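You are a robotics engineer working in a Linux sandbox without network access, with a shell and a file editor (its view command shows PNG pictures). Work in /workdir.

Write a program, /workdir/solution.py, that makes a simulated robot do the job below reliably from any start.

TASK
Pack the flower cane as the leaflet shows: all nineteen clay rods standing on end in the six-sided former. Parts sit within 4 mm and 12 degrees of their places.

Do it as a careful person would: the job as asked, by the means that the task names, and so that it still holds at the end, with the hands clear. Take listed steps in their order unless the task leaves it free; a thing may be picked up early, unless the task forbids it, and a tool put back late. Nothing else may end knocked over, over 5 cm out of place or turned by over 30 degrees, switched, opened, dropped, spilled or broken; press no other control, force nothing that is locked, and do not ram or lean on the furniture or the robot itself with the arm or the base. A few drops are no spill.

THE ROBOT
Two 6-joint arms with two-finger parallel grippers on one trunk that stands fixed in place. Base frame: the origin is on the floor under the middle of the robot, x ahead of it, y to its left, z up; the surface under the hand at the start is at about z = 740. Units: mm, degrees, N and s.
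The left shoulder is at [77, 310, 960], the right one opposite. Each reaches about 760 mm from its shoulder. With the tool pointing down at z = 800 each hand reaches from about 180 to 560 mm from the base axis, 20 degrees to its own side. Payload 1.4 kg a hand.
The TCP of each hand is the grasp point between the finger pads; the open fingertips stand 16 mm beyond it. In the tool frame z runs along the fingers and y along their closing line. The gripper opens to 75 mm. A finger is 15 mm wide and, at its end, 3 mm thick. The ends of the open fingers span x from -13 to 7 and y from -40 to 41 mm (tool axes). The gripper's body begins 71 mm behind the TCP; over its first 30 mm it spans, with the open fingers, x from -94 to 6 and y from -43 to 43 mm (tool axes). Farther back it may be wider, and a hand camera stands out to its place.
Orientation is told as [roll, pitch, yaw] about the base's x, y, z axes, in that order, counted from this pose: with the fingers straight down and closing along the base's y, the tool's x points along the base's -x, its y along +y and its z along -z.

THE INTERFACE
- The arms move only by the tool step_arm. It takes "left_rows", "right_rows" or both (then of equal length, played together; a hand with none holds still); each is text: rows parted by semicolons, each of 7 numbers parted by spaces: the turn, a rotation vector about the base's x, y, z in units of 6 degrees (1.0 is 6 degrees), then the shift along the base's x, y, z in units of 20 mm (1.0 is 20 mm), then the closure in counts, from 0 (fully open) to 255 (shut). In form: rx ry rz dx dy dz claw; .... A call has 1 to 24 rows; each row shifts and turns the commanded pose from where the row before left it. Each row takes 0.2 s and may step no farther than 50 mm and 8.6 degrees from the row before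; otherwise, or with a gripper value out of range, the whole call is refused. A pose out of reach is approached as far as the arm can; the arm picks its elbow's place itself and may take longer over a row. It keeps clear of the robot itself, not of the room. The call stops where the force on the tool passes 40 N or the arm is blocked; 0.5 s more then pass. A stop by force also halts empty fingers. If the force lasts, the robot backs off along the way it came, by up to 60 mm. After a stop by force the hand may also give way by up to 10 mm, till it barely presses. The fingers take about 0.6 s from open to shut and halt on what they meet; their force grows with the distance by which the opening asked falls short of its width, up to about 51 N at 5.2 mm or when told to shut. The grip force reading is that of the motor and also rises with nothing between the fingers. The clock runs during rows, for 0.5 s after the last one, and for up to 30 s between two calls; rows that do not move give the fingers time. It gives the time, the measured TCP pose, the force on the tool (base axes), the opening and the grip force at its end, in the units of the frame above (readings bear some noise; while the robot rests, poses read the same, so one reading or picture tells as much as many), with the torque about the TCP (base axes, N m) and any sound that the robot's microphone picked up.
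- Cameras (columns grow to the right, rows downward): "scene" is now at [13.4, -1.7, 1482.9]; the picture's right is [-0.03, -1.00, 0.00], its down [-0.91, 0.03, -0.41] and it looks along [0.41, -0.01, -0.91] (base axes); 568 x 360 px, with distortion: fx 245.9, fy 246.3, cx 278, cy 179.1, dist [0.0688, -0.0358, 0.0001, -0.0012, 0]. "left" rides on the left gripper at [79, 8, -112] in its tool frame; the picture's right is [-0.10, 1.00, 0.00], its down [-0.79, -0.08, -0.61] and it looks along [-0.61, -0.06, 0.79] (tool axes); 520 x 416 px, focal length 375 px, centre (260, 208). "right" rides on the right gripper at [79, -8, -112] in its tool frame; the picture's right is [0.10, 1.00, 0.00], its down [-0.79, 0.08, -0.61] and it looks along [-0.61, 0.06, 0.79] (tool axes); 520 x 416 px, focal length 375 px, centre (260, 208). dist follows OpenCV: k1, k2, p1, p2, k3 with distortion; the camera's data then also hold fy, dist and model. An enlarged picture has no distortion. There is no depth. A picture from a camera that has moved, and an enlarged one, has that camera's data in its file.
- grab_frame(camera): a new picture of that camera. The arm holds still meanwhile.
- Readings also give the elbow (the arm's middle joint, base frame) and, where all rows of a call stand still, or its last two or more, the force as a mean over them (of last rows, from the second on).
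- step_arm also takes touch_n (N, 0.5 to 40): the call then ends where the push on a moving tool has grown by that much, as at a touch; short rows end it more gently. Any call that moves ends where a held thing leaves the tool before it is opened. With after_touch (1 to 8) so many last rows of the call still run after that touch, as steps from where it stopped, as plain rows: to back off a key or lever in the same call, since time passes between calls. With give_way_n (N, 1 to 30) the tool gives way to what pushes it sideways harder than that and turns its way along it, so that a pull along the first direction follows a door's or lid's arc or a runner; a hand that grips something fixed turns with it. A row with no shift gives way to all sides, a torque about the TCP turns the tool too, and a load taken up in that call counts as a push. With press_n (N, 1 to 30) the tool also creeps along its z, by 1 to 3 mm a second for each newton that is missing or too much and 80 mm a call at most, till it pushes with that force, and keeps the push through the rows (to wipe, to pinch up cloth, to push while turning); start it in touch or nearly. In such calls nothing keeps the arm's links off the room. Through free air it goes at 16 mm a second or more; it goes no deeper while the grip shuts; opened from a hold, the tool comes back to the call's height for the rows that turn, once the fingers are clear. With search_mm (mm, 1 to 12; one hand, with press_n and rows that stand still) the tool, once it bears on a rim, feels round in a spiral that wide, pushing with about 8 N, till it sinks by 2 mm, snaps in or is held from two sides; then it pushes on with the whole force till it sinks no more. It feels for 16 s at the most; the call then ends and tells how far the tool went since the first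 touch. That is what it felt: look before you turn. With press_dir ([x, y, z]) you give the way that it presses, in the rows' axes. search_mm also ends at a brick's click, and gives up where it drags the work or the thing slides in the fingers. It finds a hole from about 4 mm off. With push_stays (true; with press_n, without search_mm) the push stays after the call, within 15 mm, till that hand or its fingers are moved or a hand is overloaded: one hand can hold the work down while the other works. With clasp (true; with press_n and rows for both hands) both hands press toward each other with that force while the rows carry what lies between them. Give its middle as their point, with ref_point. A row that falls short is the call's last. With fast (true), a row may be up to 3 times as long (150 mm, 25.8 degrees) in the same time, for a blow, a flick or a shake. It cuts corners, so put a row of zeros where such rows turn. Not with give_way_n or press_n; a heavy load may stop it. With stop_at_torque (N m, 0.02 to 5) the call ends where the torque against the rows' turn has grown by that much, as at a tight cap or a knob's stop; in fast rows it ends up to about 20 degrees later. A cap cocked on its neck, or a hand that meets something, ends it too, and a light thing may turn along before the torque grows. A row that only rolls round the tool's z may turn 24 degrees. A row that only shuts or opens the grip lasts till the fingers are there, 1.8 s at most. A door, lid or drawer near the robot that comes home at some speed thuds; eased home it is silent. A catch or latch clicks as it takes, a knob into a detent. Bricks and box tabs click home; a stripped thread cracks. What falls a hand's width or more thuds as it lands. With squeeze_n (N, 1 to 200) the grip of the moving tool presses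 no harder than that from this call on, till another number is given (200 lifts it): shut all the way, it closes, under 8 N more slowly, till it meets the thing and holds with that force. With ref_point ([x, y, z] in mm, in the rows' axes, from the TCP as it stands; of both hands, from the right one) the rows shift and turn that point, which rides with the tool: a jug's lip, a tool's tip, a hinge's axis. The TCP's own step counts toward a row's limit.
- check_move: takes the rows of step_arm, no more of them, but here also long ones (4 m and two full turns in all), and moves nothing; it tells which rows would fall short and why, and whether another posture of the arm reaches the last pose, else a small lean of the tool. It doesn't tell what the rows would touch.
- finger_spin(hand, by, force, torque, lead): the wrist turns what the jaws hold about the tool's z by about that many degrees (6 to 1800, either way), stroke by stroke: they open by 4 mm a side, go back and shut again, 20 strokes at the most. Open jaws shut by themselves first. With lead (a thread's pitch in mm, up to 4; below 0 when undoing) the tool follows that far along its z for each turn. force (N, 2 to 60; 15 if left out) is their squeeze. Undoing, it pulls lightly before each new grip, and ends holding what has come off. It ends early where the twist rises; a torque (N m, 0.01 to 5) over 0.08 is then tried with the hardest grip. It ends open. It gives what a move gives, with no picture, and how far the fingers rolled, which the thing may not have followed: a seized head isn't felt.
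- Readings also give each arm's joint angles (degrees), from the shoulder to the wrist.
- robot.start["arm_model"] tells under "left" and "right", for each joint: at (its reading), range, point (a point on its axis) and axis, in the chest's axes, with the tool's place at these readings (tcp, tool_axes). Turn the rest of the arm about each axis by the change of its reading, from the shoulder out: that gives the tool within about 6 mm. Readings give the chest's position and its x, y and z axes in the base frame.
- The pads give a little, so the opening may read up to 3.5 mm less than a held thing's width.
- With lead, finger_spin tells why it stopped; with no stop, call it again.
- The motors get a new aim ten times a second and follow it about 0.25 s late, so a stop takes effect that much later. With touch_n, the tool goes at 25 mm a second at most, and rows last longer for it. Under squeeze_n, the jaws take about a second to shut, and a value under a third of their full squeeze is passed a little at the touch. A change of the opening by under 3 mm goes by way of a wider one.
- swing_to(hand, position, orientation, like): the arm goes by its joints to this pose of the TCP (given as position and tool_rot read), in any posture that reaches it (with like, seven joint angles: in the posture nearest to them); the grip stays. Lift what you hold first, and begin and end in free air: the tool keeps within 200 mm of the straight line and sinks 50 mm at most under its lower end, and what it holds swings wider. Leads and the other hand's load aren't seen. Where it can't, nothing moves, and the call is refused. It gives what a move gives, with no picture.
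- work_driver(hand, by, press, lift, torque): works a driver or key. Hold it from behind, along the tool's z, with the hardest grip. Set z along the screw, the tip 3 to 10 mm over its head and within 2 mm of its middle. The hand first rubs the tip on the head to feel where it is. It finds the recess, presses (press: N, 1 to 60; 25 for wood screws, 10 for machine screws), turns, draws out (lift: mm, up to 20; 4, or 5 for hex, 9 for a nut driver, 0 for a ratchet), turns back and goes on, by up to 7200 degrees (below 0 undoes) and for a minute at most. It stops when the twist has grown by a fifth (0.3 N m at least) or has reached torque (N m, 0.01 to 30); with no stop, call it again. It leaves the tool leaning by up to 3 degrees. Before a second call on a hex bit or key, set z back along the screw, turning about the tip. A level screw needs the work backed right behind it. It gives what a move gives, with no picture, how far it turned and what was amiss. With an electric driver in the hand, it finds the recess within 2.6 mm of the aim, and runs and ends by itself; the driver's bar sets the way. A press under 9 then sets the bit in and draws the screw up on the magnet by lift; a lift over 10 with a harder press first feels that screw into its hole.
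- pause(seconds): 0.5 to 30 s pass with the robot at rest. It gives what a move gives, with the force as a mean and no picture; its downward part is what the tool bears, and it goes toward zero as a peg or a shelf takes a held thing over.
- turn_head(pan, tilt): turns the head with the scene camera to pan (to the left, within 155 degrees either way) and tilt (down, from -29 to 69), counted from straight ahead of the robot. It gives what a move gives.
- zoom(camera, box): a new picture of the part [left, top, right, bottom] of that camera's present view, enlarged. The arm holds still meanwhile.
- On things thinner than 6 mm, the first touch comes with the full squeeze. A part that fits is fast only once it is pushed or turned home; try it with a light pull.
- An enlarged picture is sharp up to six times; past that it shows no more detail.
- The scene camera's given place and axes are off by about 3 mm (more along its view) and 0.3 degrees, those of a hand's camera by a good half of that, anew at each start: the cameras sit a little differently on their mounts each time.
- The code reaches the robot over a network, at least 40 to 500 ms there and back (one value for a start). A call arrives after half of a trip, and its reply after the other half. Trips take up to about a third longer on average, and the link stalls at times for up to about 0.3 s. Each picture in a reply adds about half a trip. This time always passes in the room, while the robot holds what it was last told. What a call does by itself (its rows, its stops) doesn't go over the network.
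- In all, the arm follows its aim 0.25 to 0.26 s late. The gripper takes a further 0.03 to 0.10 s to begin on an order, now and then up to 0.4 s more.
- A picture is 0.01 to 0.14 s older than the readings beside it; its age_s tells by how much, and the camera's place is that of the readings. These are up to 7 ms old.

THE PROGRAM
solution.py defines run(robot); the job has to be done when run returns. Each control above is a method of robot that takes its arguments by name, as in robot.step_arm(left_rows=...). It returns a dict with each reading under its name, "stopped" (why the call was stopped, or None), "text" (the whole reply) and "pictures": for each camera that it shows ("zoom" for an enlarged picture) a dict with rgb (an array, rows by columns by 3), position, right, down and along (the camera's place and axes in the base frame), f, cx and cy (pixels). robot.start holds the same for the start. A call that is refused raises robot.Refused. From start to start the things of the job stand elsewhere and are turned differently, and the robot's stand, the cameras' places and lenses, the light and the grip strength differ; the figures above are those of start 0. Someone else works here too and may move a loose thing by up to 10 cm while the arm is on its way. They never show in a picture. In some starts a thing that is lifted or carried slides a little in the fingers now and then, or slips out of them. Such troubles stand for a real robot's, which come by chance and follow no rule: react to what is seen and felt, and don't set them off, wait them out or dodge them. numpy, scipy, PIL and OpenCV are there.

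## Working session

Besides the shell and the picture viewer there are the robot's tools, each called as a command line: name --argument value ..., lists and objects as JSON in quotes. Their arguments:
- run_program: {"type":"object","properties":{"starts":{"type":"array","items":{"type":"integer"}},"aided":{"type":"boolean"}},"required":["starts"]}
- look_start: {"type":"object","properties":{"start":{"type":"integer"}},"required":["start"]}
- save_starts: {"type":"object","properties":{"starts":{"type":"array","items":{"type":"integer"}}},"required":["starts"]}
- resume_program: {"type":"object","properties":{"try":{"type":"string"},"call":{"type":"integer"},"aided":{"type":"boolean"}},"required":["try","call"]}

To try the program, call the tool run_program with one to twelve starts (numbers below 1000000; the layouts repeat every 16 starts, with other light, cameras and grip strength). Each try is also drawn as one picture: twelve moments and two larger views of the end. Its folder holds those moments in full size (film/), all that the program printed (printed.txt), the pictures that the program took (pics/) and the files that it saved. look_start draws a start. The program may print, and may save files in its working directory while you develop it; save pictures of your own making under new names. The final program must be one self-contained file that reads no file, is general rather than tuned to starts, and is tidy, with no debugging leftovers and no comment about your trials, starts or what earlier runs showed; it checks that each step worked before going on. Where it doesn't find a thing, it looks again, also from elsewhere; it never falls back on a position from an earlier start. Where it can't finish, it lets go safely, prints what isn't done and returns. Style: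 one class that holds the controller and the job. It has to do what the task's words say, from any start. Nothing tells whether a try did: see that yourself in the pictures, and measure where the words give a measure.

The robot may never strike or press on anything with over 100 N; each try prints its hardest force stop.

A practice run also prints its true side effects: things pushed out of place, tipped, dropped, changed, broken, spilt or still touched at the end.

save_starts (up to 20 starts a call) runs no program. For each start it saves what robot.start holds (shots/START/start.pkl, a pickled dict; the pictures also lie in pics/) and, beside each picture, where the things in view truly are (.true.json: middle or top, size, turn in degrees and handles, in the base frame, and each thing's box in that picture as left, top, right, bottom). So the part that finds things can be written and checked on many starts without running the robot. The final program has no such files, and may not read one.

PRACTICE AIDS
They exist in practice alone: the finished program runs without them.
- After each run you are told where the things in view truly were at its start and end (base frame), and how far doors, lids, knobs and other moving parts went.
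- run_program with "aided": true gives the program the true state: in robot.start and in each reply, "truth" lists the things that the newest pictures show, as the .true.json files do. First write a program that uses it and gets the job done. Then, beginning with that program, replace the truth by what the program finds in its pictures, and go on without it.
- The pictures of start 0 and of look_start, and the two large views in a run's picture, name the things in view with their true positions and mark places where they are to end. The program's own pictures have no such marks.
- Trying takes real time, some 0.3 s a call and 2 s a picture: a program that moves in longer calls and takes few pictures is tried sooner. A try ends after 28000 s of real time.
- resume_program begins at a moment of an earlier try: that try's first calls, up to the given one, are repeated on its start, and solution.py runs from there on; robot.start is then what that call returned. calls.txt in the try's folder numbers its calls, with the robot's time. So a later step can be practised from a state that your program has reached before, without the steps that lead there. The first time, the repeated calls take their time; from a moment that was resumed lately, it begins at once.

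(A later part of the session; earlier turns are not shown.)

```bash
cd /workdir && sed -n 420,730p src/d_job.py
```

```text
        if not fits or not convincing(fits[0]):
            self.misses.append(rod)
            raise RuntimeError(f"the {rod.kind} rod isn't where it was")
        self.draw(view, RODS[rod.kind], fits[0].pose, others)  #D
        rod.pose = right_way_up(fits[0].pose)
        self.log("  rod", round(reach), difference(rod.pose, T))  #D
        if not rod.sure:
            rod.pose = self.learn(arm, view, rod.pose, pose(rod.pose[:3, :3], T[:3, 3]), firmness([3, 3, 3], 50))
        rod.sure = True

    def unknown_clay(self, view, kind, without=None):
        """The clay of one kind in a picture, less that of the known rods and of the leaflets."""
        known = self.printed(view)
        for rod in self.stock(kind) + [slot.rod for slot in self.packed() if slot.kind == kind and slot.rod.sure]:
            corners = carry(invert(view.pose) @ rod.pose, RODS[kind].corners * (1.05 if rod.sure else 1.35))
            if rod is not without and corners[:, 2].min() > 40:
                paint(known, pixels(view, corners))
        evidence = clay_patch(view, kind)
        return np.where(known, np.minimum(evidence, 0), evidence)

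    def sight_held(self, arm, firm):
        """Measures how the rod sits in the fingers. Tells whether it was made out."""
        rod, hand = arm.held, hand_pose(arm)
        body, T = RODS[rod.kind], hand @ rod.pose
        view, others = self.look(arm, carry(T, 1.35 * body.corners)), self.solids_near(T)
        axes = both(hand[:3, :3])
        prior = axes @ firmness([4, 1, 4], [1.5, 8, 2.5 if firm else 6]) @ axes.T
        fits = [] if firm else [track(view, body, T, prior, (12, 8, 5, 3, 2), others)]
        for swings, twists in (((0,), (0,)), (range(-40, 41, 8), range(-30, 31, 15))):
            if any(fit.support > .7 for fit in fits):
                break
            guesses = [hand @ pose(spin(1, a)) @ rod.pose @ pose(spin(2, b)) for a in swings for b in twists]
            for _, _, guess in match_outlines(view, clay_patch(view, rod.kind), rod.kind, guesses, 9)[:4]:
                fits.append(track(view, body, guess, prior, (12, 8, 5, 3, 2), others, pose(guess[:3, :3], T[:3, 3])))
        fit = max(fits, key=lambda f: f.support)
        self.log("  held", len(fits), round(fit.support, 2), fit.count, difference(invert(hand) @ fit.pose, rod.pose), "gap", arm.gap)  #D
        self.draw(view, body, fit.pose, others)  #D
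        if fit.support > .45:
            rod.pose = invert(hand) @ fit.pose
        return fit.support > .45

    def check_held(self, arm, view):
        """Measures the held rod anew if a picture doesn't show it where it sat."""
        rod = arm.held
        if arm.gap < rod.width - 8:
            raise RuntimeError(f"the {rod.kind} rod has slipped out")
        T = hand_pose(arm) @ rod.pose
        fit = track(view, RODS[rod.kind], T, firmness(1.5, 2), (5, 3, 2), self.solids_near(T))
        step = np.linalg.norm(np.subtract(*(shows(view, carry(P, RODS[rod.kind].corners)) for P in (fit.pose, T))), axis=1).max()
        self.log("  still held", round(fit.support, 2), fit.count, round(step, 1), difference(fit.pose, T))  #D
        if fit.support < .45 or step > 2.5:
            self.sight_held(arm, False)

    def sight_all(self, arm):
        """Fixes the poses of the hand over the former, and of the rod if it holds one."""
        view = self.look(arm)
        if arm.held:
            self.check_held(arm, view)
            block(view, carry(invert(arm.camera) @ arm.held.pose, RODS[arm.held.kind].corners))
        if not self.sight_former(arm, view):
            raise RuntimeError("the former can't be made out")

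    def inspect(self, arm, slots):
        """Measures the rods in these slots from where the hand is. Gives the slots whose rods weren't made out."""
        view = self.look(arm, carry(self.former, prism(regular(50, 6), 15, 2 * HALF)))
        if not self.sight_former(arm, view):
            return slots
        unseen = []
        for slot in sorted(slots, key=lambda slot: slot.rod.sure):
            rod, place = slot.rod, self.former @ slot.place
            fit = fit_packed(view, slot.kind, rod.pose, place, self.solids_near(rod.pose, rod))
            was = rod.pose  #D
            if not rod.sure: self.draw(view, RODS[slot.kind], fit.pose, self.solids_near(rod.pose, rod))  #D
            if convincing(fit):
                T = fit.pose if tilt_of(fit.pose) > 7 else pose(spin(2, heading(fit.pose)), fit.pose[:3, 3])
                rod.pose = T if heights(slot.kind, T)[0] > FLOOR_Z + 3 else grounded(view, slot.kind, T, FLOOR_Z)
            else:
                unseen.append(slot)
            if not rod.sure or np.abs(difference(rod.pose, was)[:2]).max() > .8 or (fit.visible >= 40 and fit.support < .5): self.log("  placed" if not rod.sure else "   other", slot.kind, round(heading(slot.place)), round(fit.support, 2), fit.count, difference(invert(place) @ rod.pose, np.eye(4)), "dz %.1f" % (fit.pose[2, 3] - rod.pose[2, 3]))  #D
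            rod.sure = convincing(fit) or (rod.sure and fit.visible < 40)
        return unseen

    def viewpoints(self):
        """Arms and yaws from which the former can be looked at, the arm that is out first."""
        arms = sorted(self.arms, key=lambda arm: (arm.parked, -arm.sign * self.former[1, 3]))
        yaws = np.roll((0, 60, -60, 30, -30), -self.setbacks)
        return [(arm, yaw) for arm in arms for yaw in yaws[:2]]

    def review(self, slots):
        """Looks at the rods in these slots from several sides, until each has been made out."""
        for arm, yaw in self.viewpoints():
            if slots and self.face(arm, self.former[:3, 3] + 20 * UP, yaw):
                slots = self.inspect(arm, slots)
        for slot in slots:
            slot.rod.sure = False

    def lost(self, kind):
        return self.missing(kind) + sum(slot.kind == kind and not slot.rod.sure for slot in self.packed())

    def search(self, kinds, views):
        """Looks with the hands' cameras, from each (arm, target, yaw) in turn, until no rod of these kinds is lost."""
        for arm, target, yaw in views:
            if any(self.lost(kind) > 0 for kind in kinds) and self.face(arm, target, yaw):
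                view = self.look(arm)
                if np.linalg.norm(target[:2] - self.former[:2, 3]) < 60:
                    self.sight_former(arm, view)
                for kind in kinds:
                    for pixel in blobs_of(self.unknown_clay(view, kind), 150)[:4]:
                        if self.lost(kind) > 0:
                            self.sight_stray(arm, kind, [on_level(view, pixel, z) for z in (TILE_Z + 12, FLOOR_Z + 40)])

    def sight_stray(self, arm, kind, places):
        """Looks closely at clay that no known rod accounts for. A rod that stands near a slot counts as in it."""
        view = self.look(arm, places[0] + box(-50 * np.ones(3), 50 * np.ones(3)))
        slots = [slot for slot in self.slots if slot.kind == kind and not (slot.rod and slot.rod.sure)]
        others = [planes @ invert(self.former) for planes in FORMER.solids]
        others += [planes @ invert(rod.pose) for rod in self.rods() if rod.sure for planes in RODS[rod.kind].solids]
        fit = fit_askew(view, self.unknown_clay(view, kind), kind, places, 16, others)
        self.log("  stray", kind, round(fit.support, 2), fit.count, round(tilt_of(fit.pose)), fit.pose[:3, 3])  #D
        self.draw(view, RODS[kind], fit.pose, others)  #D
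        rod = make_rod(kind, fit.pose)
        known = self.stock(kind) + [slot.rod for slot in self.packed() if slot.rod.sure]
        if not convincing(fit) or any(np.linalg.norm(other.pose[:3, 3] - rod.pose[:3, 3]) < 13 for other in known):
            return
        for slot in slots:
            step = difference(rod.pose, self.former @ slot.place)
            if np.linalg.norm(step[:3]) < 11 and tilt_of(rod.pose) < 35 and (kind == "centre" or abs(step[5]) < 30):
                slot.rod, rod.sure = rod, True
                return
        self.loose.append(rod)
        if self.missing(kind) < 0:
            min((slot for slot in slots if slot.rod), key=lambda slot: apart(slot.rod.pose, rod.pose)).rod = None

    # ------------------------------------------------------------ planning

    def open_slots(self):
        """The slots that may be filled next. Petals go round the ring, so that only the last is tight."""
        empty = [slot for slot in self.slots if not slot.rod]
        empty = [slot for slot in empty if slot.kind == empty[0].kind]
        placed = [slot.place for slot in self.slots if slot.rod and slot.kind == "petal"]
        if empty and empty[0].kind == "petal" and placed:
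            return [slot for slot in empty if any(apart(slot.place, other) < 25 for other in placed)]
        return empty

    def room_for(self, arm, poses, gap, without, ground):
        """The room that the hand has at these poses."""
        points = self.obstacles(without)
        near = points[np.linalg.norm(points[:, None, :2] - poses[:, :2, 3], axis=2).min(1) < 260]
        return clearance(hand_solids(arm, gap), poses, near, ground)

    @staticmethod
    def wariness(arm, poses):
        """Poses like those at which a step went wrong cost more."""
        return sum(3 * ((apart(poses, failed) < 25) & (np.linalg.norm(difference(poses, failed)[:, 3:], axis=1) < 25))
                   for failed in arm.failures)

    def grip_costs(self, arm, poses, widths, play, without, ground, costs):
        """Adds the cost of tight room to the costs of hand poses."""
        costs = costs + self.wariness(arm, poses)
        for width in np.unique(widths.round()):
            k = np.flatnonzero(np.isfinite(costs) & (widths.round() == width))
            if len(k):
                room = np.minimum(*(self.room_for(arm, poses[k], gap, without, ground) for gap in (width, width + play)))
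                costs[k] += np.where(room > 1, (np.maximum(5 - room, 0) / 3) ** 2, np.inf)
        return costs

    def pick_costs(self, arm, rod, grips, play):
        poses = rod.pose @ grips.poses
        costs = np.maximum(strain(arm, poses), strain(arm, raised(poses, 45))) + grips.costs + .5 * lean_cost(poses)
        return self.grip_costs(arm, poses, grips.widths, play, rod, heights(rod.kind, rod.pose)[0], costs)

    def slot_costs(self, arm, slot, grips):
        """For each grip: the cost of filling the slot with it, the rod's pose there, and how far it falls. Only
        fillers leave the fingers room to go down. The others slide the last way between their neighbours, which
        should keep them from tipping along the pads."""
        turns = np.arange(0, 360, 15) if slot.kind == "centre" else np.zeros(1)
        places = self.former @ slot.place @ pose(spin(2, turns))
        poses = places[:, None] @ grips.poses
        costs = np.maximum(strain(arm, raised(poses, 5)), strain(arm, raised(poses, 50))) + lean_cost(poses)
        best, each = costs.argmin(0), np.arange(len(grips.poses))
        poses, costs, drops = poses[best, each], costs[best, each] + grips.costs, np.ones(len(best))
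        if slot.kind != "filler":
            drops = grip_depths(grips) + 1.8
            others = [(s.kind, s.place) for s in self.slots if s.rod]
            along = 3 * unit(np.cross(grips.poses[:, :3, 1], UP))[:, :2]
            costs += 9 * (np.maximum(*(room_around(slot.kind, slot.place, others, a) for a in (along, -along))) > -.3)
        poses[:, 2, 3] += drops + 2
        return self.grip_costs(arm, poses, grips.widths, TIGHT_PLAY, None, FLOOR_Z, costs), places[best], drops

    def stages(self, rod, slot):
        """Frames on the table at which a rod can be put down on the way to its slot, and the ways it can rest
        in them, each with the cost of what is then left to do. A lying rod may be laid where it is easier to
        stand up."""
        others = [other.pose for other in self.loose if other is not rod]
        spots = [s for s in self.spots if all(np.linalg.norm(s[:2] - T[:2, 3]) > 65 for T in others)]
        frames = np.array([pose(spin(2, yaw), s) for s in spots for yaw in range(0, 360, 30)]).reshape(-1, 4, 4)
        upright = shift(z=HALF)
        grips = grips_on(make_rod(rod.kind, upright))
        left = 30 + np.abs(frames[:, 1, 3] - self.former[1, 3]) / 20
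        for arm in self.arms:
            costs = self.slot_costs(arm, slot, grips)[0]
            k = np.argsort(costs)[:40]
            poses = frames[:, None] @ upright @ grips.poses[k]
            left = np.minimum(left, (strain(arm, poses) + .5 * lean_cost(poses) + costs[k]).min(1))
        rests = [(upright, left), (upright @ END_OVER_END, left)]
        if not stands(rod.pose) and spots:
            side = min(RODS[rod.kind].rests, key=lambda a: rod.pose[2, :3] @ spin(2, a)[:, 0])
            more = np.full(len(frames), np.inf)
            for arm, yaw in itertools.product(self.arms, (0, 180)):
                poses = frames @ level_pose(yaw, 42, (0, 0, 6))
                costs = strain(arm, poses)
                costs[np.argsort(costs)[120:]] = np.inf
                more = np.minimum(more, self.grip_costs(arm, poses, np.full(len(poses), 30), JAW_PLAY, rod, TABLE_Z, costs))
            rests.append((resting(rod.kind, side, 0, 0, 0, 0), more + left.min() + 2 * STAGING_COST))
        return frames, rests

    def best_staging(self, arm, rod, grips, costs, frames, rests):
        """The cheapest way to put a rod down: its cost, the grip's index, and the rod's poses when it is let go
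        and at rest. The hand can hardly turn a lying rod quite upright, so that it may be let go leaning a little."""
        options = [(np.inf, None, None, None)]
        low_parts = np.vstack([corners for corners, extra in hand_solids(arm, 30) if extra == 5])
        for (rest, left), lean in itertools.product(rests, (0, -4, 4, -8, 8)):
            if lean and (stands(rod.pose) or not stands(rest)):
                continue
            hands = rest @ grips.poses @ pose(spin(1, lean))
            usable = (carry(hands, low_parts)[..., 2].min(1) > 13) & (hands[:, 2, 2] < -.5) & (np.abs(hands[:, 2, 1]) < .3)
            k = np.argsort(np.where(usable, costs, np.inf))[:80]
            k = k[usable[k] & np.isfinite(costs[k])]
            if len(k) and len(frames):
                poses = frames[:, None] @ hands[k]
                total = (strain(arm, poses) + .3 * lean_cost(poses) + costs[k] + left[:, None] + (lean / 6) ** 2
                         + apart(frames, rod.pose)[:, None] / 400 + STAGING_COST)
                i, j = np.unravel_index(np.argsort(total, axis=None)[:150], total.shape)
                total = self.grip_costs(arm, poses[i, j], grips.widths[k[j]], JAW_PLAY, rod, TABLE_Z, total[i, j])
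                i, j = i[total.argmin()], j[total.argmin()]
                options.append((total.min(), k[j], poses[i, j] @ invert(grips.poses[k[j]]), frames[i] @ rest))
        return min(options, key=lambda option: option[0])

    def plan(self, slot, rods, hand=None, play=JAW_PLAY):
        """The cheapest way to bring one of the rods nearer to the slot, or None. Grips near the given hand pose
        come first. Only where they have no room do the fingers open less."""
        plans, picks = [], []
        upright = grips_on(make_rod(slot.kind, np.eye(4)))
        for arm in self.arms:
            there = self.slot_costs(arm, slot, upright)[0]
            for rod in rods:
                grips = grips_on(rod)
                costs = self.pick_costs(arm, rod, grips, play) + .5 * arm.parked
                if hand is not None:
                    costs += np.minimum(np.linalg.norm(difference(rod.pose @ grips.poses, hand)[:, 3:], axis=1) / 12, 2.5) + 2 * arm.parked
                picks.append((arm, rod, grips, costs))
                if stands(rod.pose):
                    plans.append(((costs + there).min(), arm, rod, grips, (costs + there).argmin(), True))
        if min((p[0] for p in plans), default=np.inf) > STAGING_COST + 1.5:
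            for arm, rod, grips, costs in sorted(picks, key=lambda p: p[3].min())[:3]:
                cost, k, _, _ = self.best_staging(arm, rod, grips, costs, *self.stages(rod, slot))
                plans.append((cost, arm, rod, grips, k, False))
        if not any(np.isfinite(p[0]) for p in plans):
            return self.plan(slot, rods, hand, TIGHT_PLAY) if play > TIGHT_PLAY else None
        cost, arm, rod, grips, k, direct = min(plans, key=lambda p: p[0])
        self.log("plan", slot.kind, round(heading(slot.place)), arm.side, rod.pose[:3, 3], "cost %.1f width %.1f play %d" % (cost, grips.widths[k], play), direct, "tilt %.0f" % np.degrees(np.arcsin(-(rod.pose @ grips.poses[k])[2, 0])))  #D
        return Record(arm=arm, rod=rod, grip=grips.poses[k], width=grips.widths[k], gap=grips.widths[k] + play, direct=direct)

    def next_slot(self):
        """The hardest of the open slots, since each rod that is placed leaves less room."""
        slots = self.open_slots()
        grips = grips_on(make_rod(slots[0].kind, np.eye(4)))
        return max(slots, key=lambda slot: min(self.slot_costs(arm, slot, grips)[0].min() for arm in self.arms))

    def way_in(self, slot, place):
        """Where the rod goes down with the most room, how much room that is, and where it is then pushed to."""
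        back = invert(self.former)
        others = [(s.kind, back @ s.rod.pose) for s in self.slots if s.rod and apart(s.rod.pose, place) < 60]
        offsets = np.stack(np.meshgrid(np.arange(-7, 3.1, .2), np.arange(-5, 5.1, .2)), -1).reshape(-1, 2)
        room = room_around(slot.kind, back @ place, others, offsets)
        k = (np.minimum(room, 2.4) - .12 * np.linalg.norm(offsets, axis=1)).argmax()
        seat = offsets[k] if slot.kind == "centre" else (SEATING[slot.kind][0], offsets[k, 1] * (room[k] < 1.2))
        return place @ shift(*offsets[k]), room[k], place @ shift(*seat)

    def offset(self, slot):
        """A packed rod's shift outward, aside and up from its place, its tilt, and its turn."""
        T = invert(self.former @ slot.place) @ slot.rod.pose
        return *T[:3, 3], tilt_of(T), heading(T) * (slot.kind != "centre")

    def fault(self, slot):
        """How badly a packed rod sits, as a share of what is put up with."""
        outward, *rest = self.offset(slot)
        return (np.r_[-outward, outward, np.abs(rest)] / (LAST_FAULTS if self.slots[-1].rod else FAULTS[slot.kind])).max()

    def best_touch(self, poses, costs, tests):
        """The cheapest of these hand poses in the former, with its cost and the arm. Each test is a gap, a rise
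        and a rod to leave out, at which the hand needs room."""
        options = []
        for arm in self.arms:
            total = (costs + np.maximum(strain(arm, poses), strain(arm, raised(poses, 32))) + .5 * lean_cost(poses)
                     + self.wariness(arm, poses) + arm.parked)
            k = np.argsort(total)[:250]
            room = np.min([self.room_for(arm, raised(poses[k], rise), gap, rod, FLOOR_Z) for gap, rise, rod in tests], 0)
            total = total[k] + np.where(room > -1.5, np.maximum(2 - room, 0) ** 2, np.inf)
            options.append((total.min(), arm, poses[k[total.argmin()]]))
        return min(options, key=lambda option: option[0])

    def plan_pinch(self, slot):
        """The cost, the arm, the hand's pose and the opening for closing the fingers across a packed rod."""
        middle, width = PINCHES[slot.kind]
        frame = self.former @ slot.place @ shift(middle)
        inmost = carry(invert(frame) @ slot.rod.pose, RODS[slot.kind].corners)[:, 0].min()
        gap = min(max(-2 * inmost, width) + 6, 75)
        grips = grips_on(make_rod("leaf", np.eye(4))).poses
        grips = grips[np.abs(grips[:, 0, 1]) > .99]
        moves = list(itertools.product((0, -2.5, 2.5), (1, 3, 4.5)))
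```

```bash
cd /workdir && sed -n 730,1012p src/d_job.py; cat src/z_dev.py
```

```text
        moves = list(itertools.product((0, -2.5, 2.5), (1, 3, 4.5)))
        poses = np.vstack([frame @ shift(0, aside, rise) @ grips for aside, rise in moves])
        costs = np.repeat([.1 * abs(aside) + .3 * rise for aside, rise in moves], len(grips))
        return *self.best_touch(poses, costs, [(gap, 0, None), (width + 3, 0, slot.rod)]), gap

    def plan_tamp(self, slot):
        """The same for pressing a packed rod down with the shut fingertips."""
        poses = raised(self.former @ slot.place, 6) @ grips_on(make_rod("centre", np.eye(4))).poses
        return *self.best_touch(poses, np.zeros(len(poses)), [(0, 6, slot.rod)]), 0

    # ------------------------------------------------------------ handling

    def take(self, slot, plan):
        """Looks at the planned rod from above and picks it up. Gives the plan that was followed, or None if
        the rod turns out to leave the fingers no room."""
        rod = plan.rod
        for _ in range(5):
            arm, goal = plan.arm, rod.pose @ plan.grip
            above = max(heights(rod.kind, rod.pose)[1], TILE_Z + 2 * HALF - 12) - carry(goal, FINGER[0])[:, 2].min()
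            self.travel(arm, raised(goal, above + 10 + 2 * math.sqrt(doubt(arm, goal)[2, 2])), plan.gap)
            self.sight_rod(arm, rod)
            plan = self.plan(slot, [rod], hand_pose(arm))
            if not plan:
                return None
            goal = rod.pose @ plan.grip
            step = difference(goal, hand_pose(arm))
            if plan.arm is arm and np.linalg.norm(step[:2]) < 12 and np.linalg.norm(step[3:]) < 14 and abs(arm.gap - plan.gap) < 3:
                break
        else:
            raise RuntimeError(f"the {rod.kind} rod can't be approached")
        above = max(heights(rod.kind, rod.pose)[1], TILE_Z + 2 * HALF - 12) - carry(goal, FINGER[0])[:, 2].min()
        level = pose(spin(2, math.degrees(math.atan2(-goal[0, 1], goal[1, 1]))), goal[:3, 3])
        self.resync(arm)
        self.settle(arm, make_aim(raised(goal, above + 5), raised(level, above + 5), 2.5, 1.5, 4, 1.5, 2, 1.5), 3)
        self.settle(arm, make_aim(goal, level, 1.6, 1.3, 1.1, 1.2, 2, 1.5), 4, stands(rod.pose))
        seat = invert(hand_pose(arm)) @ rod.pose
        self.jaws(arm, 0)
        self.log("  grip", arm.gap, round(plan.width, 1))  #D
        if not plan.width - 6 < arm.gap < plan.width + 4:
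            raise RuntimeError(f"the fingers didn't close on the {rod.kind} rod")
        self.loose = [other for other in self.loose if other is not rod]
        planned = invert(plan.grip)
        planned[[0, 2], 3] = seat[[0, 2], 3]
        arm.held = Record(kind=rod.kind, pose=planned, width=plan.width, source=rod)
        self.reach(arm, raised(goal, 20), raised(goal, 45), stride=15)
        if not self.sight_held(arm, True):
            raise RuntimeError(f"the {rod.kind} rod can't be made out in the fingers")
        return plan

    def let_go(self, arm, gap):
        """Opens the fingers to this gap and lifts them clear."""
        hand, arm.held = hand_pose(arm), None
        self.jaws(arm, gap)
        self.reach(arm, raised(hand, 14), raised(hand, 32), stride=12)

    @staticmethod
    def held_grip(arm):
        return Record(poses=invert(arm.held.pose)[None], widths=np.array([arm.held.width]), costs=np.zeros(1))

    def set_down(self, arm, slot):
        """Puts the held rod on the table, turned so that it can be taken on toward its slot. If it can't be
        stood up, it is laid on the side that faces away from the hand."""
        kind, source = arm.held.kind, arm.held.source
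        frames, rests = self.stages(source, slot)
        side = math.degrees(math.atan2(*arm.held.pose[2, 1::-1]))
        rests.append((resting(kind, side, 0, 0, 0, 0), np.full(len(frames), 60.)))
        cost, _, place, rest = self.best_staging(arm, source, self.held_grip(arm), np.zeros(1), frames, rests)
        if not np.isfinite(cost):
            raise RuntimeError(f"there is nowhere to put the {kind} rod down")
        self.log("set down", place[:3, 3], round(cost, 1), "stands", stands(rest), "lean", np.linalg.norm(difference(place, rest)[3:]))  #D
        place = raised(place, TABLE_Z - heights(kind, place)[0])
        self.travel(arm, raised(place, 45) @ invert(arm.held.pose))
        self.check_held(arm, self.look(arm))
        self.settle(arm, make_aim(raised(place, 8) @ invert(arm.held.pose), raised(place, 8), 4, 4, 4, 1.5, 1.5, 2), 3)
        self.reach(arm, raised(place, -2.5) @ invert(arm.held.pose), stride=4, free=False)
        self.loose.append(make_rod(kind, rest))
        self.let_go(arm, arm.held.width + JAW_PLAY)
        return self.loose[-1]

    def steer(self, arm, place, frame, bounds, tries, free=True):
        """Brings the held rod, or else the hand, to a pose over the former, with a look before and after each
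        correction."""
        for turn in range(tries + 1):
            self.sight_all(arm)
            aim = make_aim(place @ invert(arm.held.pose) if arm.held else place, frame, *np.multiply(bounds, 1 + .1 * turn))
            self.log("  steer", turn, self.miss(arm, aim) * aim.bounds)  #D
            if turn == tries or np.abs(self.miss(arm, aim)).max() <= 1:
                return
            self.settle(arm, aim, 3, free)

    def enter(self, arm, entry, room):
        """Lowers the held rod past its neighbours' tops. Tells whether it went in; if not, it is lifted off them."""
        def frame(place):
            return pose(spin(2, arm.reading[0]), place[:3, 3] - HALF * UP)

        over, inside = raised(entry, 2 * HALF + 5), raised(entry, 2 * HALF - 7)
        side = float(np.clip(.5 * room, .45, 1.1))
        self.steer(arm, over, frame(over), (3, side, 3, .9, 2, 1.2), 4)
        self.glide(arm, make_aim(inside @ invert(arm.held.pose), frame(inside), .6, 1, 1.5, 2, 1, 2), room > 1.8)
        self.sight_all(arm)
        left = difference(hand_pose(arm) @ arm.held.pose, inside)
        self.log("  entered", left)  #D
        if left[2] > 3.6:
            self.reach(arm, raised(hand_pose(arm), 9), stride=6)
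        return left[2] <= 3.6

    def insert(self, arm, slot):
        """Lowers the held rod where its slot has room, seats it outward and lets it go. Tells whether the grip
        allowed that."""
        self.resync(arm)
        for attempt in range(14):
            grip = self.held_grip(arm)
            cost, place, drop = (value[0] for value in self.slot_costs(arm, slot, grip))
            if not (np.isfinite(cost) and 3.5 < grip_depths(grip)[0] < (17 if slot.kind == "filler" else 12)):
                return False
            entry, room, seat = self.way_in(slot, place)
            self.log("insert cost %.1f drop %.1f room %.1f" % (cost, drop, room), (invert(place) @ entry)[:2, 3], (invert(place) @ seat)[:2, 3])  #D
            if not attempt:
                self.travel(arm, raised(entry, 2 * HALF + 12) @ invert(arm.held.pose))
            if self.enter(arm, entry, room):
                break
        else:
            raise RuntimeError(f"the {slot.kind} rod doesn't go in")
        drop = self.slot_costs(arm, slot, self.held_grip(arm))[2][0]
        low, seat = raised(entry, drop + 5), raised(seat, drop)
        self.glide(arm, make_aim(low @ invert(arm.held.pose), low, 1, 1, 1.5, 1.5, 1.5, 1.5), room > 1.8)
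        bounds = (*SEATING[slot.kind][1:], 1.4, 1.5, 1.5, 1.5)
        self.glide(arm, make_aim(seat @ invert(arm.held.pose), seat, *bounds), False)
        self.steer(arm, seat, seat, bounds, 5, False)
        T = hand_pose(arm) @ arm.held.pose
        self.log("  release", difference(invert(place) @ T, np.eye(4)), "depth", grip_depths(self.held_grip(arm)))  #D
        slot.rod = make_rod(slot.kind, pose(spin(2, heading(T)), (*T[:2, 3], FLOOR_Z + HALF)))
        self.let_go(arm, arm.held.width + TIGHT_PLAY)
        self.inspect(arm, self.packed())
        return True

    def mend(self, slot):
        """Rights a packed rod that sits badly. The fingers close across it, centred on where it belongs; or, if
        it stands high or that hasn't helped, their tips press it down."""
        rod = slot.rod
        rod.mends += 1
        high = heights(slot.kind, rod.pose)[0] > FLOOR_Z + 3
        cost, arm, goal, gap = (self.plan_tamp if (high != (rod.mends == 3) or slot.kind == "centre") else self.plan_pinch)(slot)
        if cost > 9:
            return
        self.mended += 1  #D
        self.log("MEND", slot.kind, round(heading(slot.place)), np.array(self.offset(slot)), arm.side, "cost %.1f gap %.1f" % (cost, gap), (invert(self.former @ slot.place) @ goal)[:3, 3], "tilt %.0f" % np.degrees(np.arcsin(-goal[2, 0])))  #D
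        frame = pose((self.former @ slot.place)[:3, :3], goal[:3, 3])
        self.travel(arm, raised(goal, 24), gap)
        self.resync(arm)
        self.steer(arm, raised(goal, 17), raised(frame, 17), (1.2, 1.2, 3, 1.5, 1.5, 1.5), 2)
        self.glide(arm, make_aim(goal, frame, .6, 1, 1, 2, 2, 2), False)
        if gap:
            self.settle(arm, make_aim(goal, frame, 1.2, 2, 1.5, 2, 2, 2), 2, False)
            self.jaws(arm, 0)
            self.log("  pinched", arm.gap, self.miss(arm, make_aim(goal, frame, 1, 1, 1, 1, 1, 1)))  #D
            rod.pose = self.former @ slot.place
        rod.sure = False
        self.let_go(arm, min(gap, arm.gap + TIGHT_PLAY))
        self.inspect(arm, self.packed())

    # ------------------------------------------------------------ the job as a whole

    def tidy(self):
        """Makes sure that nothing has strayed into the former and that the packed rods sit well. One that can't
        be righted in its slot is to be taken out again."""
        while True:
            self.review([slot for slot in self.packed() if not slot.rod.sure])
            kinds = {slot.kind for slot in self.packed() + self.open_slots()}
            self.search([kind for kind in KINDS if kind in kinds],
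                        [(arm, self.former[:3, 3], yaw) for arm, yaw in self.viewpoints()])
            faulty = [slot for slot in self.packed() if slot.rod.sure and self.fault(slot) > 1 and slot.rod.mends < 4]
            if not faulty:
                break
            self.mend(max(faulty, key=self.fault))
        for slot in self.packed():
            if tilt_of(slot.rod.pose) > 12 or apart(slot.rod.pose, self.former @ slot.place) > 6:
                self.loose.append(slot.rod)
                slot.rod = None

    def make_room(self, rods):
        """Puts away a loose rod that stands in the way of these."""
        def distance(other):
            return min(apart(other.pose, rod.pose) for rod in rods)

        for other in sorted(self.loose, key=distance):
            if 0 < distance(other) < 80:
                slot = next(slot for slot in self.slots if slot.kind == other.kind and not slot.rod)
                plan = self.plan(slot, [other])
                if plan and (plan := self.take(slot, plan)):
                    self.set_down(plan.arm, slot)
                    return
        raise RuntimeError(f"no {rods[0].kind} rod can be taken")

    def fill(self, slot):
        """Brings a rod to the slot, by way of the table where one grip won't do."""
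        rods = [rod for rod in self.stock(slot.kind) if apart(rod.pose, self.former) < WALL_OUTER + 10] or self.stock(slot.kind)
        if not rods:
            raise RuntimeError(f"a {slot.kind} rod isn't found")
        for _ in range(8):
            plan = self.plan(slot, rods)
            if not plan:
                self.make_room(rods)
            elif plan := self.take(slot, plan):
                if plan.direct and self.insert(plan.arm, slot):
                    return
                rods = [self.set_down(plan.arm, slot)]
        raise RuntimeError(f"the {slot.kind} rod can't be brought to its place")

    def free_hands(self):
        """Brings the hands back empty into free air after a step that went wrong."""
        for arm in self.arms:
            if arm.claw == 255 and arm.gap > 3 and not arm.held:
                self.jaws(arm, min(arm.gap + TIGHT_PLAY, 75))
            rise = FLOOR_Z + 85 - hand_pose(arm)[2, 3]
            if rise > 0:
                self.reach(arm, raised(hand_pose(arm), min(rise, 40)), stride=10)
            if arm.held and arm.gap < arm.held.width - 8:
                arm.held = None
            if arm.held:
                self.set_down(arm, next(slot for slot in self.slots if slot.kind == arm.held.kind and not slot.rod))

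    def pack(self):
        """Takes stock of the table and the former, packs what is left, and looks the whole cane over."""
        self.survey()
        for arm in self.arms:
            if not arm.calibrated:
                self.calibrate(arm)
        self.review(self.packed())
        self.tidy()
        while self.open_slots():
            slot = self.next_slot()
            if not self.stock(slot.kind):
                self.search([slot.kind], [(self.arms[y < 0], np.array([x, y, TILE_Z]), 30 * (self.setbacks % 3 - 1))
                                          for y in range(540, -541, -180) for x in (300, 450, 600)])
                self.misses = []
            self.fill(slot)
            if not self.open_slots():
                self.review(self.packed())
            self.tidy()

    def attempt(self, *steps):
        """Runs the steps and tells whether they went through. A setback is noted, with where the hands were."""
        try:
            for step in steps:
                step()
            return True
        except (RuntimeError, self.robot.Refused) as trouble:
            print(f"Setback: {trouble}.")
            self.log("TROUBLE", trouble)  #D
            self.setbacks += 1
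            for arm in self.arms:
                if not arm.parked:
                    arm.failures.append(hand_pose(arm))
            return False

    def report(self):
        """Prints what isn't done."""
        undone = []
        for slot in self.slots:
            name = f"the {slot.kind} rod" + (f" at {heading(slot.place):.0f} degrees" if slot.kind != "centre" else "")
            if not slot.rod:
                undone.append(f"{name} isn't packed")
            elif not slot.rod.sure:
                undone.append(f"{name} can't be made out in its place")
            elif math.hypot(*self.offset(slot)[:3]) > 4 or math.hypot(*self.offset(slot)[3:]) > 12:
                undone.append(f"{name} doesn't sit in its place")
        print("Not done: " + "; ".join(undone) + "." if undone else "All nineteen rods stand in their places.")
        self.log("final", np.array([self.offset(s) for s in self.packed()] + [(0, 0, 0, 0, 0)]).__abs__().max(0), "mends", self.mended, "setbacks", self.setbacks)  #D

    def run(self):
        for arm in self.arms:
            self.resync(arm)
        while self.setbacks < SETBACKS and not self.attempt(self.free_hands, self.pack):
            pass
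        for _ in range(4):
            if self.attempt(self.free_hands, self.withdraw):
                break
        self.report()


def run(robot):
    CanePacker(robot).run()


import pickle, time, traceback, os
np.set_printoptions(precision=2, suppress=True, linewidth=220)


class Recorder:
    def __init__(s, robot):
        s._r = robot; s.start = robot.start; s.Refused = robot.Refused; s.calls = []
    def __getattr__(s, name):
        def call(**k):
            r = getattr(s._r, name)(**k)
            s.calls.append((name, k, {a: ({c: {x: y for x, y in p.items() if x != 'rgb'} for c, p in b.items()} if a == 'pictures' else b) for a, b in r.items()}))
            return r
        return call


class Dev(CanePacker):
    moves = []; time = 0; drawn = 0; mended = 0
    def log(s, *a):
        print('%d %.0f' % (len(s.robot.calls), s.time), *[round(float(x), 2) if isinstance(x, float) else x for x in a], flush=True)
    def draw(s, view, thing, T, others=()):
        Tc = invert(view.pose) @ T
        m = visible_marks(view, thing, Tc, [p @ view.pose for p in others])
        im = np.uint8(255 * (view.image / 255) ** .8)
        if len(m):
            sp, ac = projected(view, m, Tc); o, t = find_edges(view, m, sp, ac, 2)
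            for p, a, b in zip(sp, o, t): cv2.circle(im, np.int32(p + .5), 1, (0, 255, 0) if abs(a) < .9 and b > 0 else (255, 0, 0), -1)
        os.makedirs('dbg', exist_ok=True); s.drawn += 1
        cv2.imwrite('dbg_%04d_%d.jpg' % (len(s.robot.calls), s.drawn), im[..., ::-1])
    def open_slots(s):
        if sum(x.rod is not None for x in s.slots) >= LIMIT: return []
        return super().open_slots()
    def cross(s, arm, goal, gap=None):
        s.inject = arm.held is not None and RNG.random() < INJECT
        return super().cross(arm, goal, gap)
    def move(s, arm, waypoints, **k):
        if getattr(s, 'inject', False):
            s.inject = False
            path = s.route(arm, waypoints, 20); n = int(len(path) * min(RNG.uniform(.05, 1.3), 1)) or 1
            super().move(arm, path[:n][::-1][::4][::-1], **k)
            s.log('INJECT drop', arm.held.kind, (hand_pose(arm) @ arm.held.pose)[:3, 3])
            s.jaws(arm, arm.held.width + 12); s.jaws(arm, 0)
            raise RuntimeError('injected slip')
        return super().move(arm, waypoints, **k)
    def snapshot(s):
        s.snaps.append((len(s.robot.calls), pickle.dumps({k: v for k, v in s.__dict__.items() if k not in ('robot', 'snaps')})))
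    def look(s, *a, **k):
        s.snapshot(); return super().look(*a, **k)


def run(robot):
    global RNG
    RNG = np.random.default_rng(int(robot.start['pictures']['scene']['rgb'].sum()) + SALT)
    t0 = time.time(); rec = Recorder(robot); job = Dev(rec); job.snaps = []
    try:
        job.run()
    except BaseException:
        traceback.print_exc(file=__import__('sys').stdout)
    pickle.dump((robot.start, rec.calls, job.moves, job.snaps), open('log.pkl', 'wb'))
    print('wall %.0f cpu %.0f' % (time.time() - t0, time.process_time()))
```

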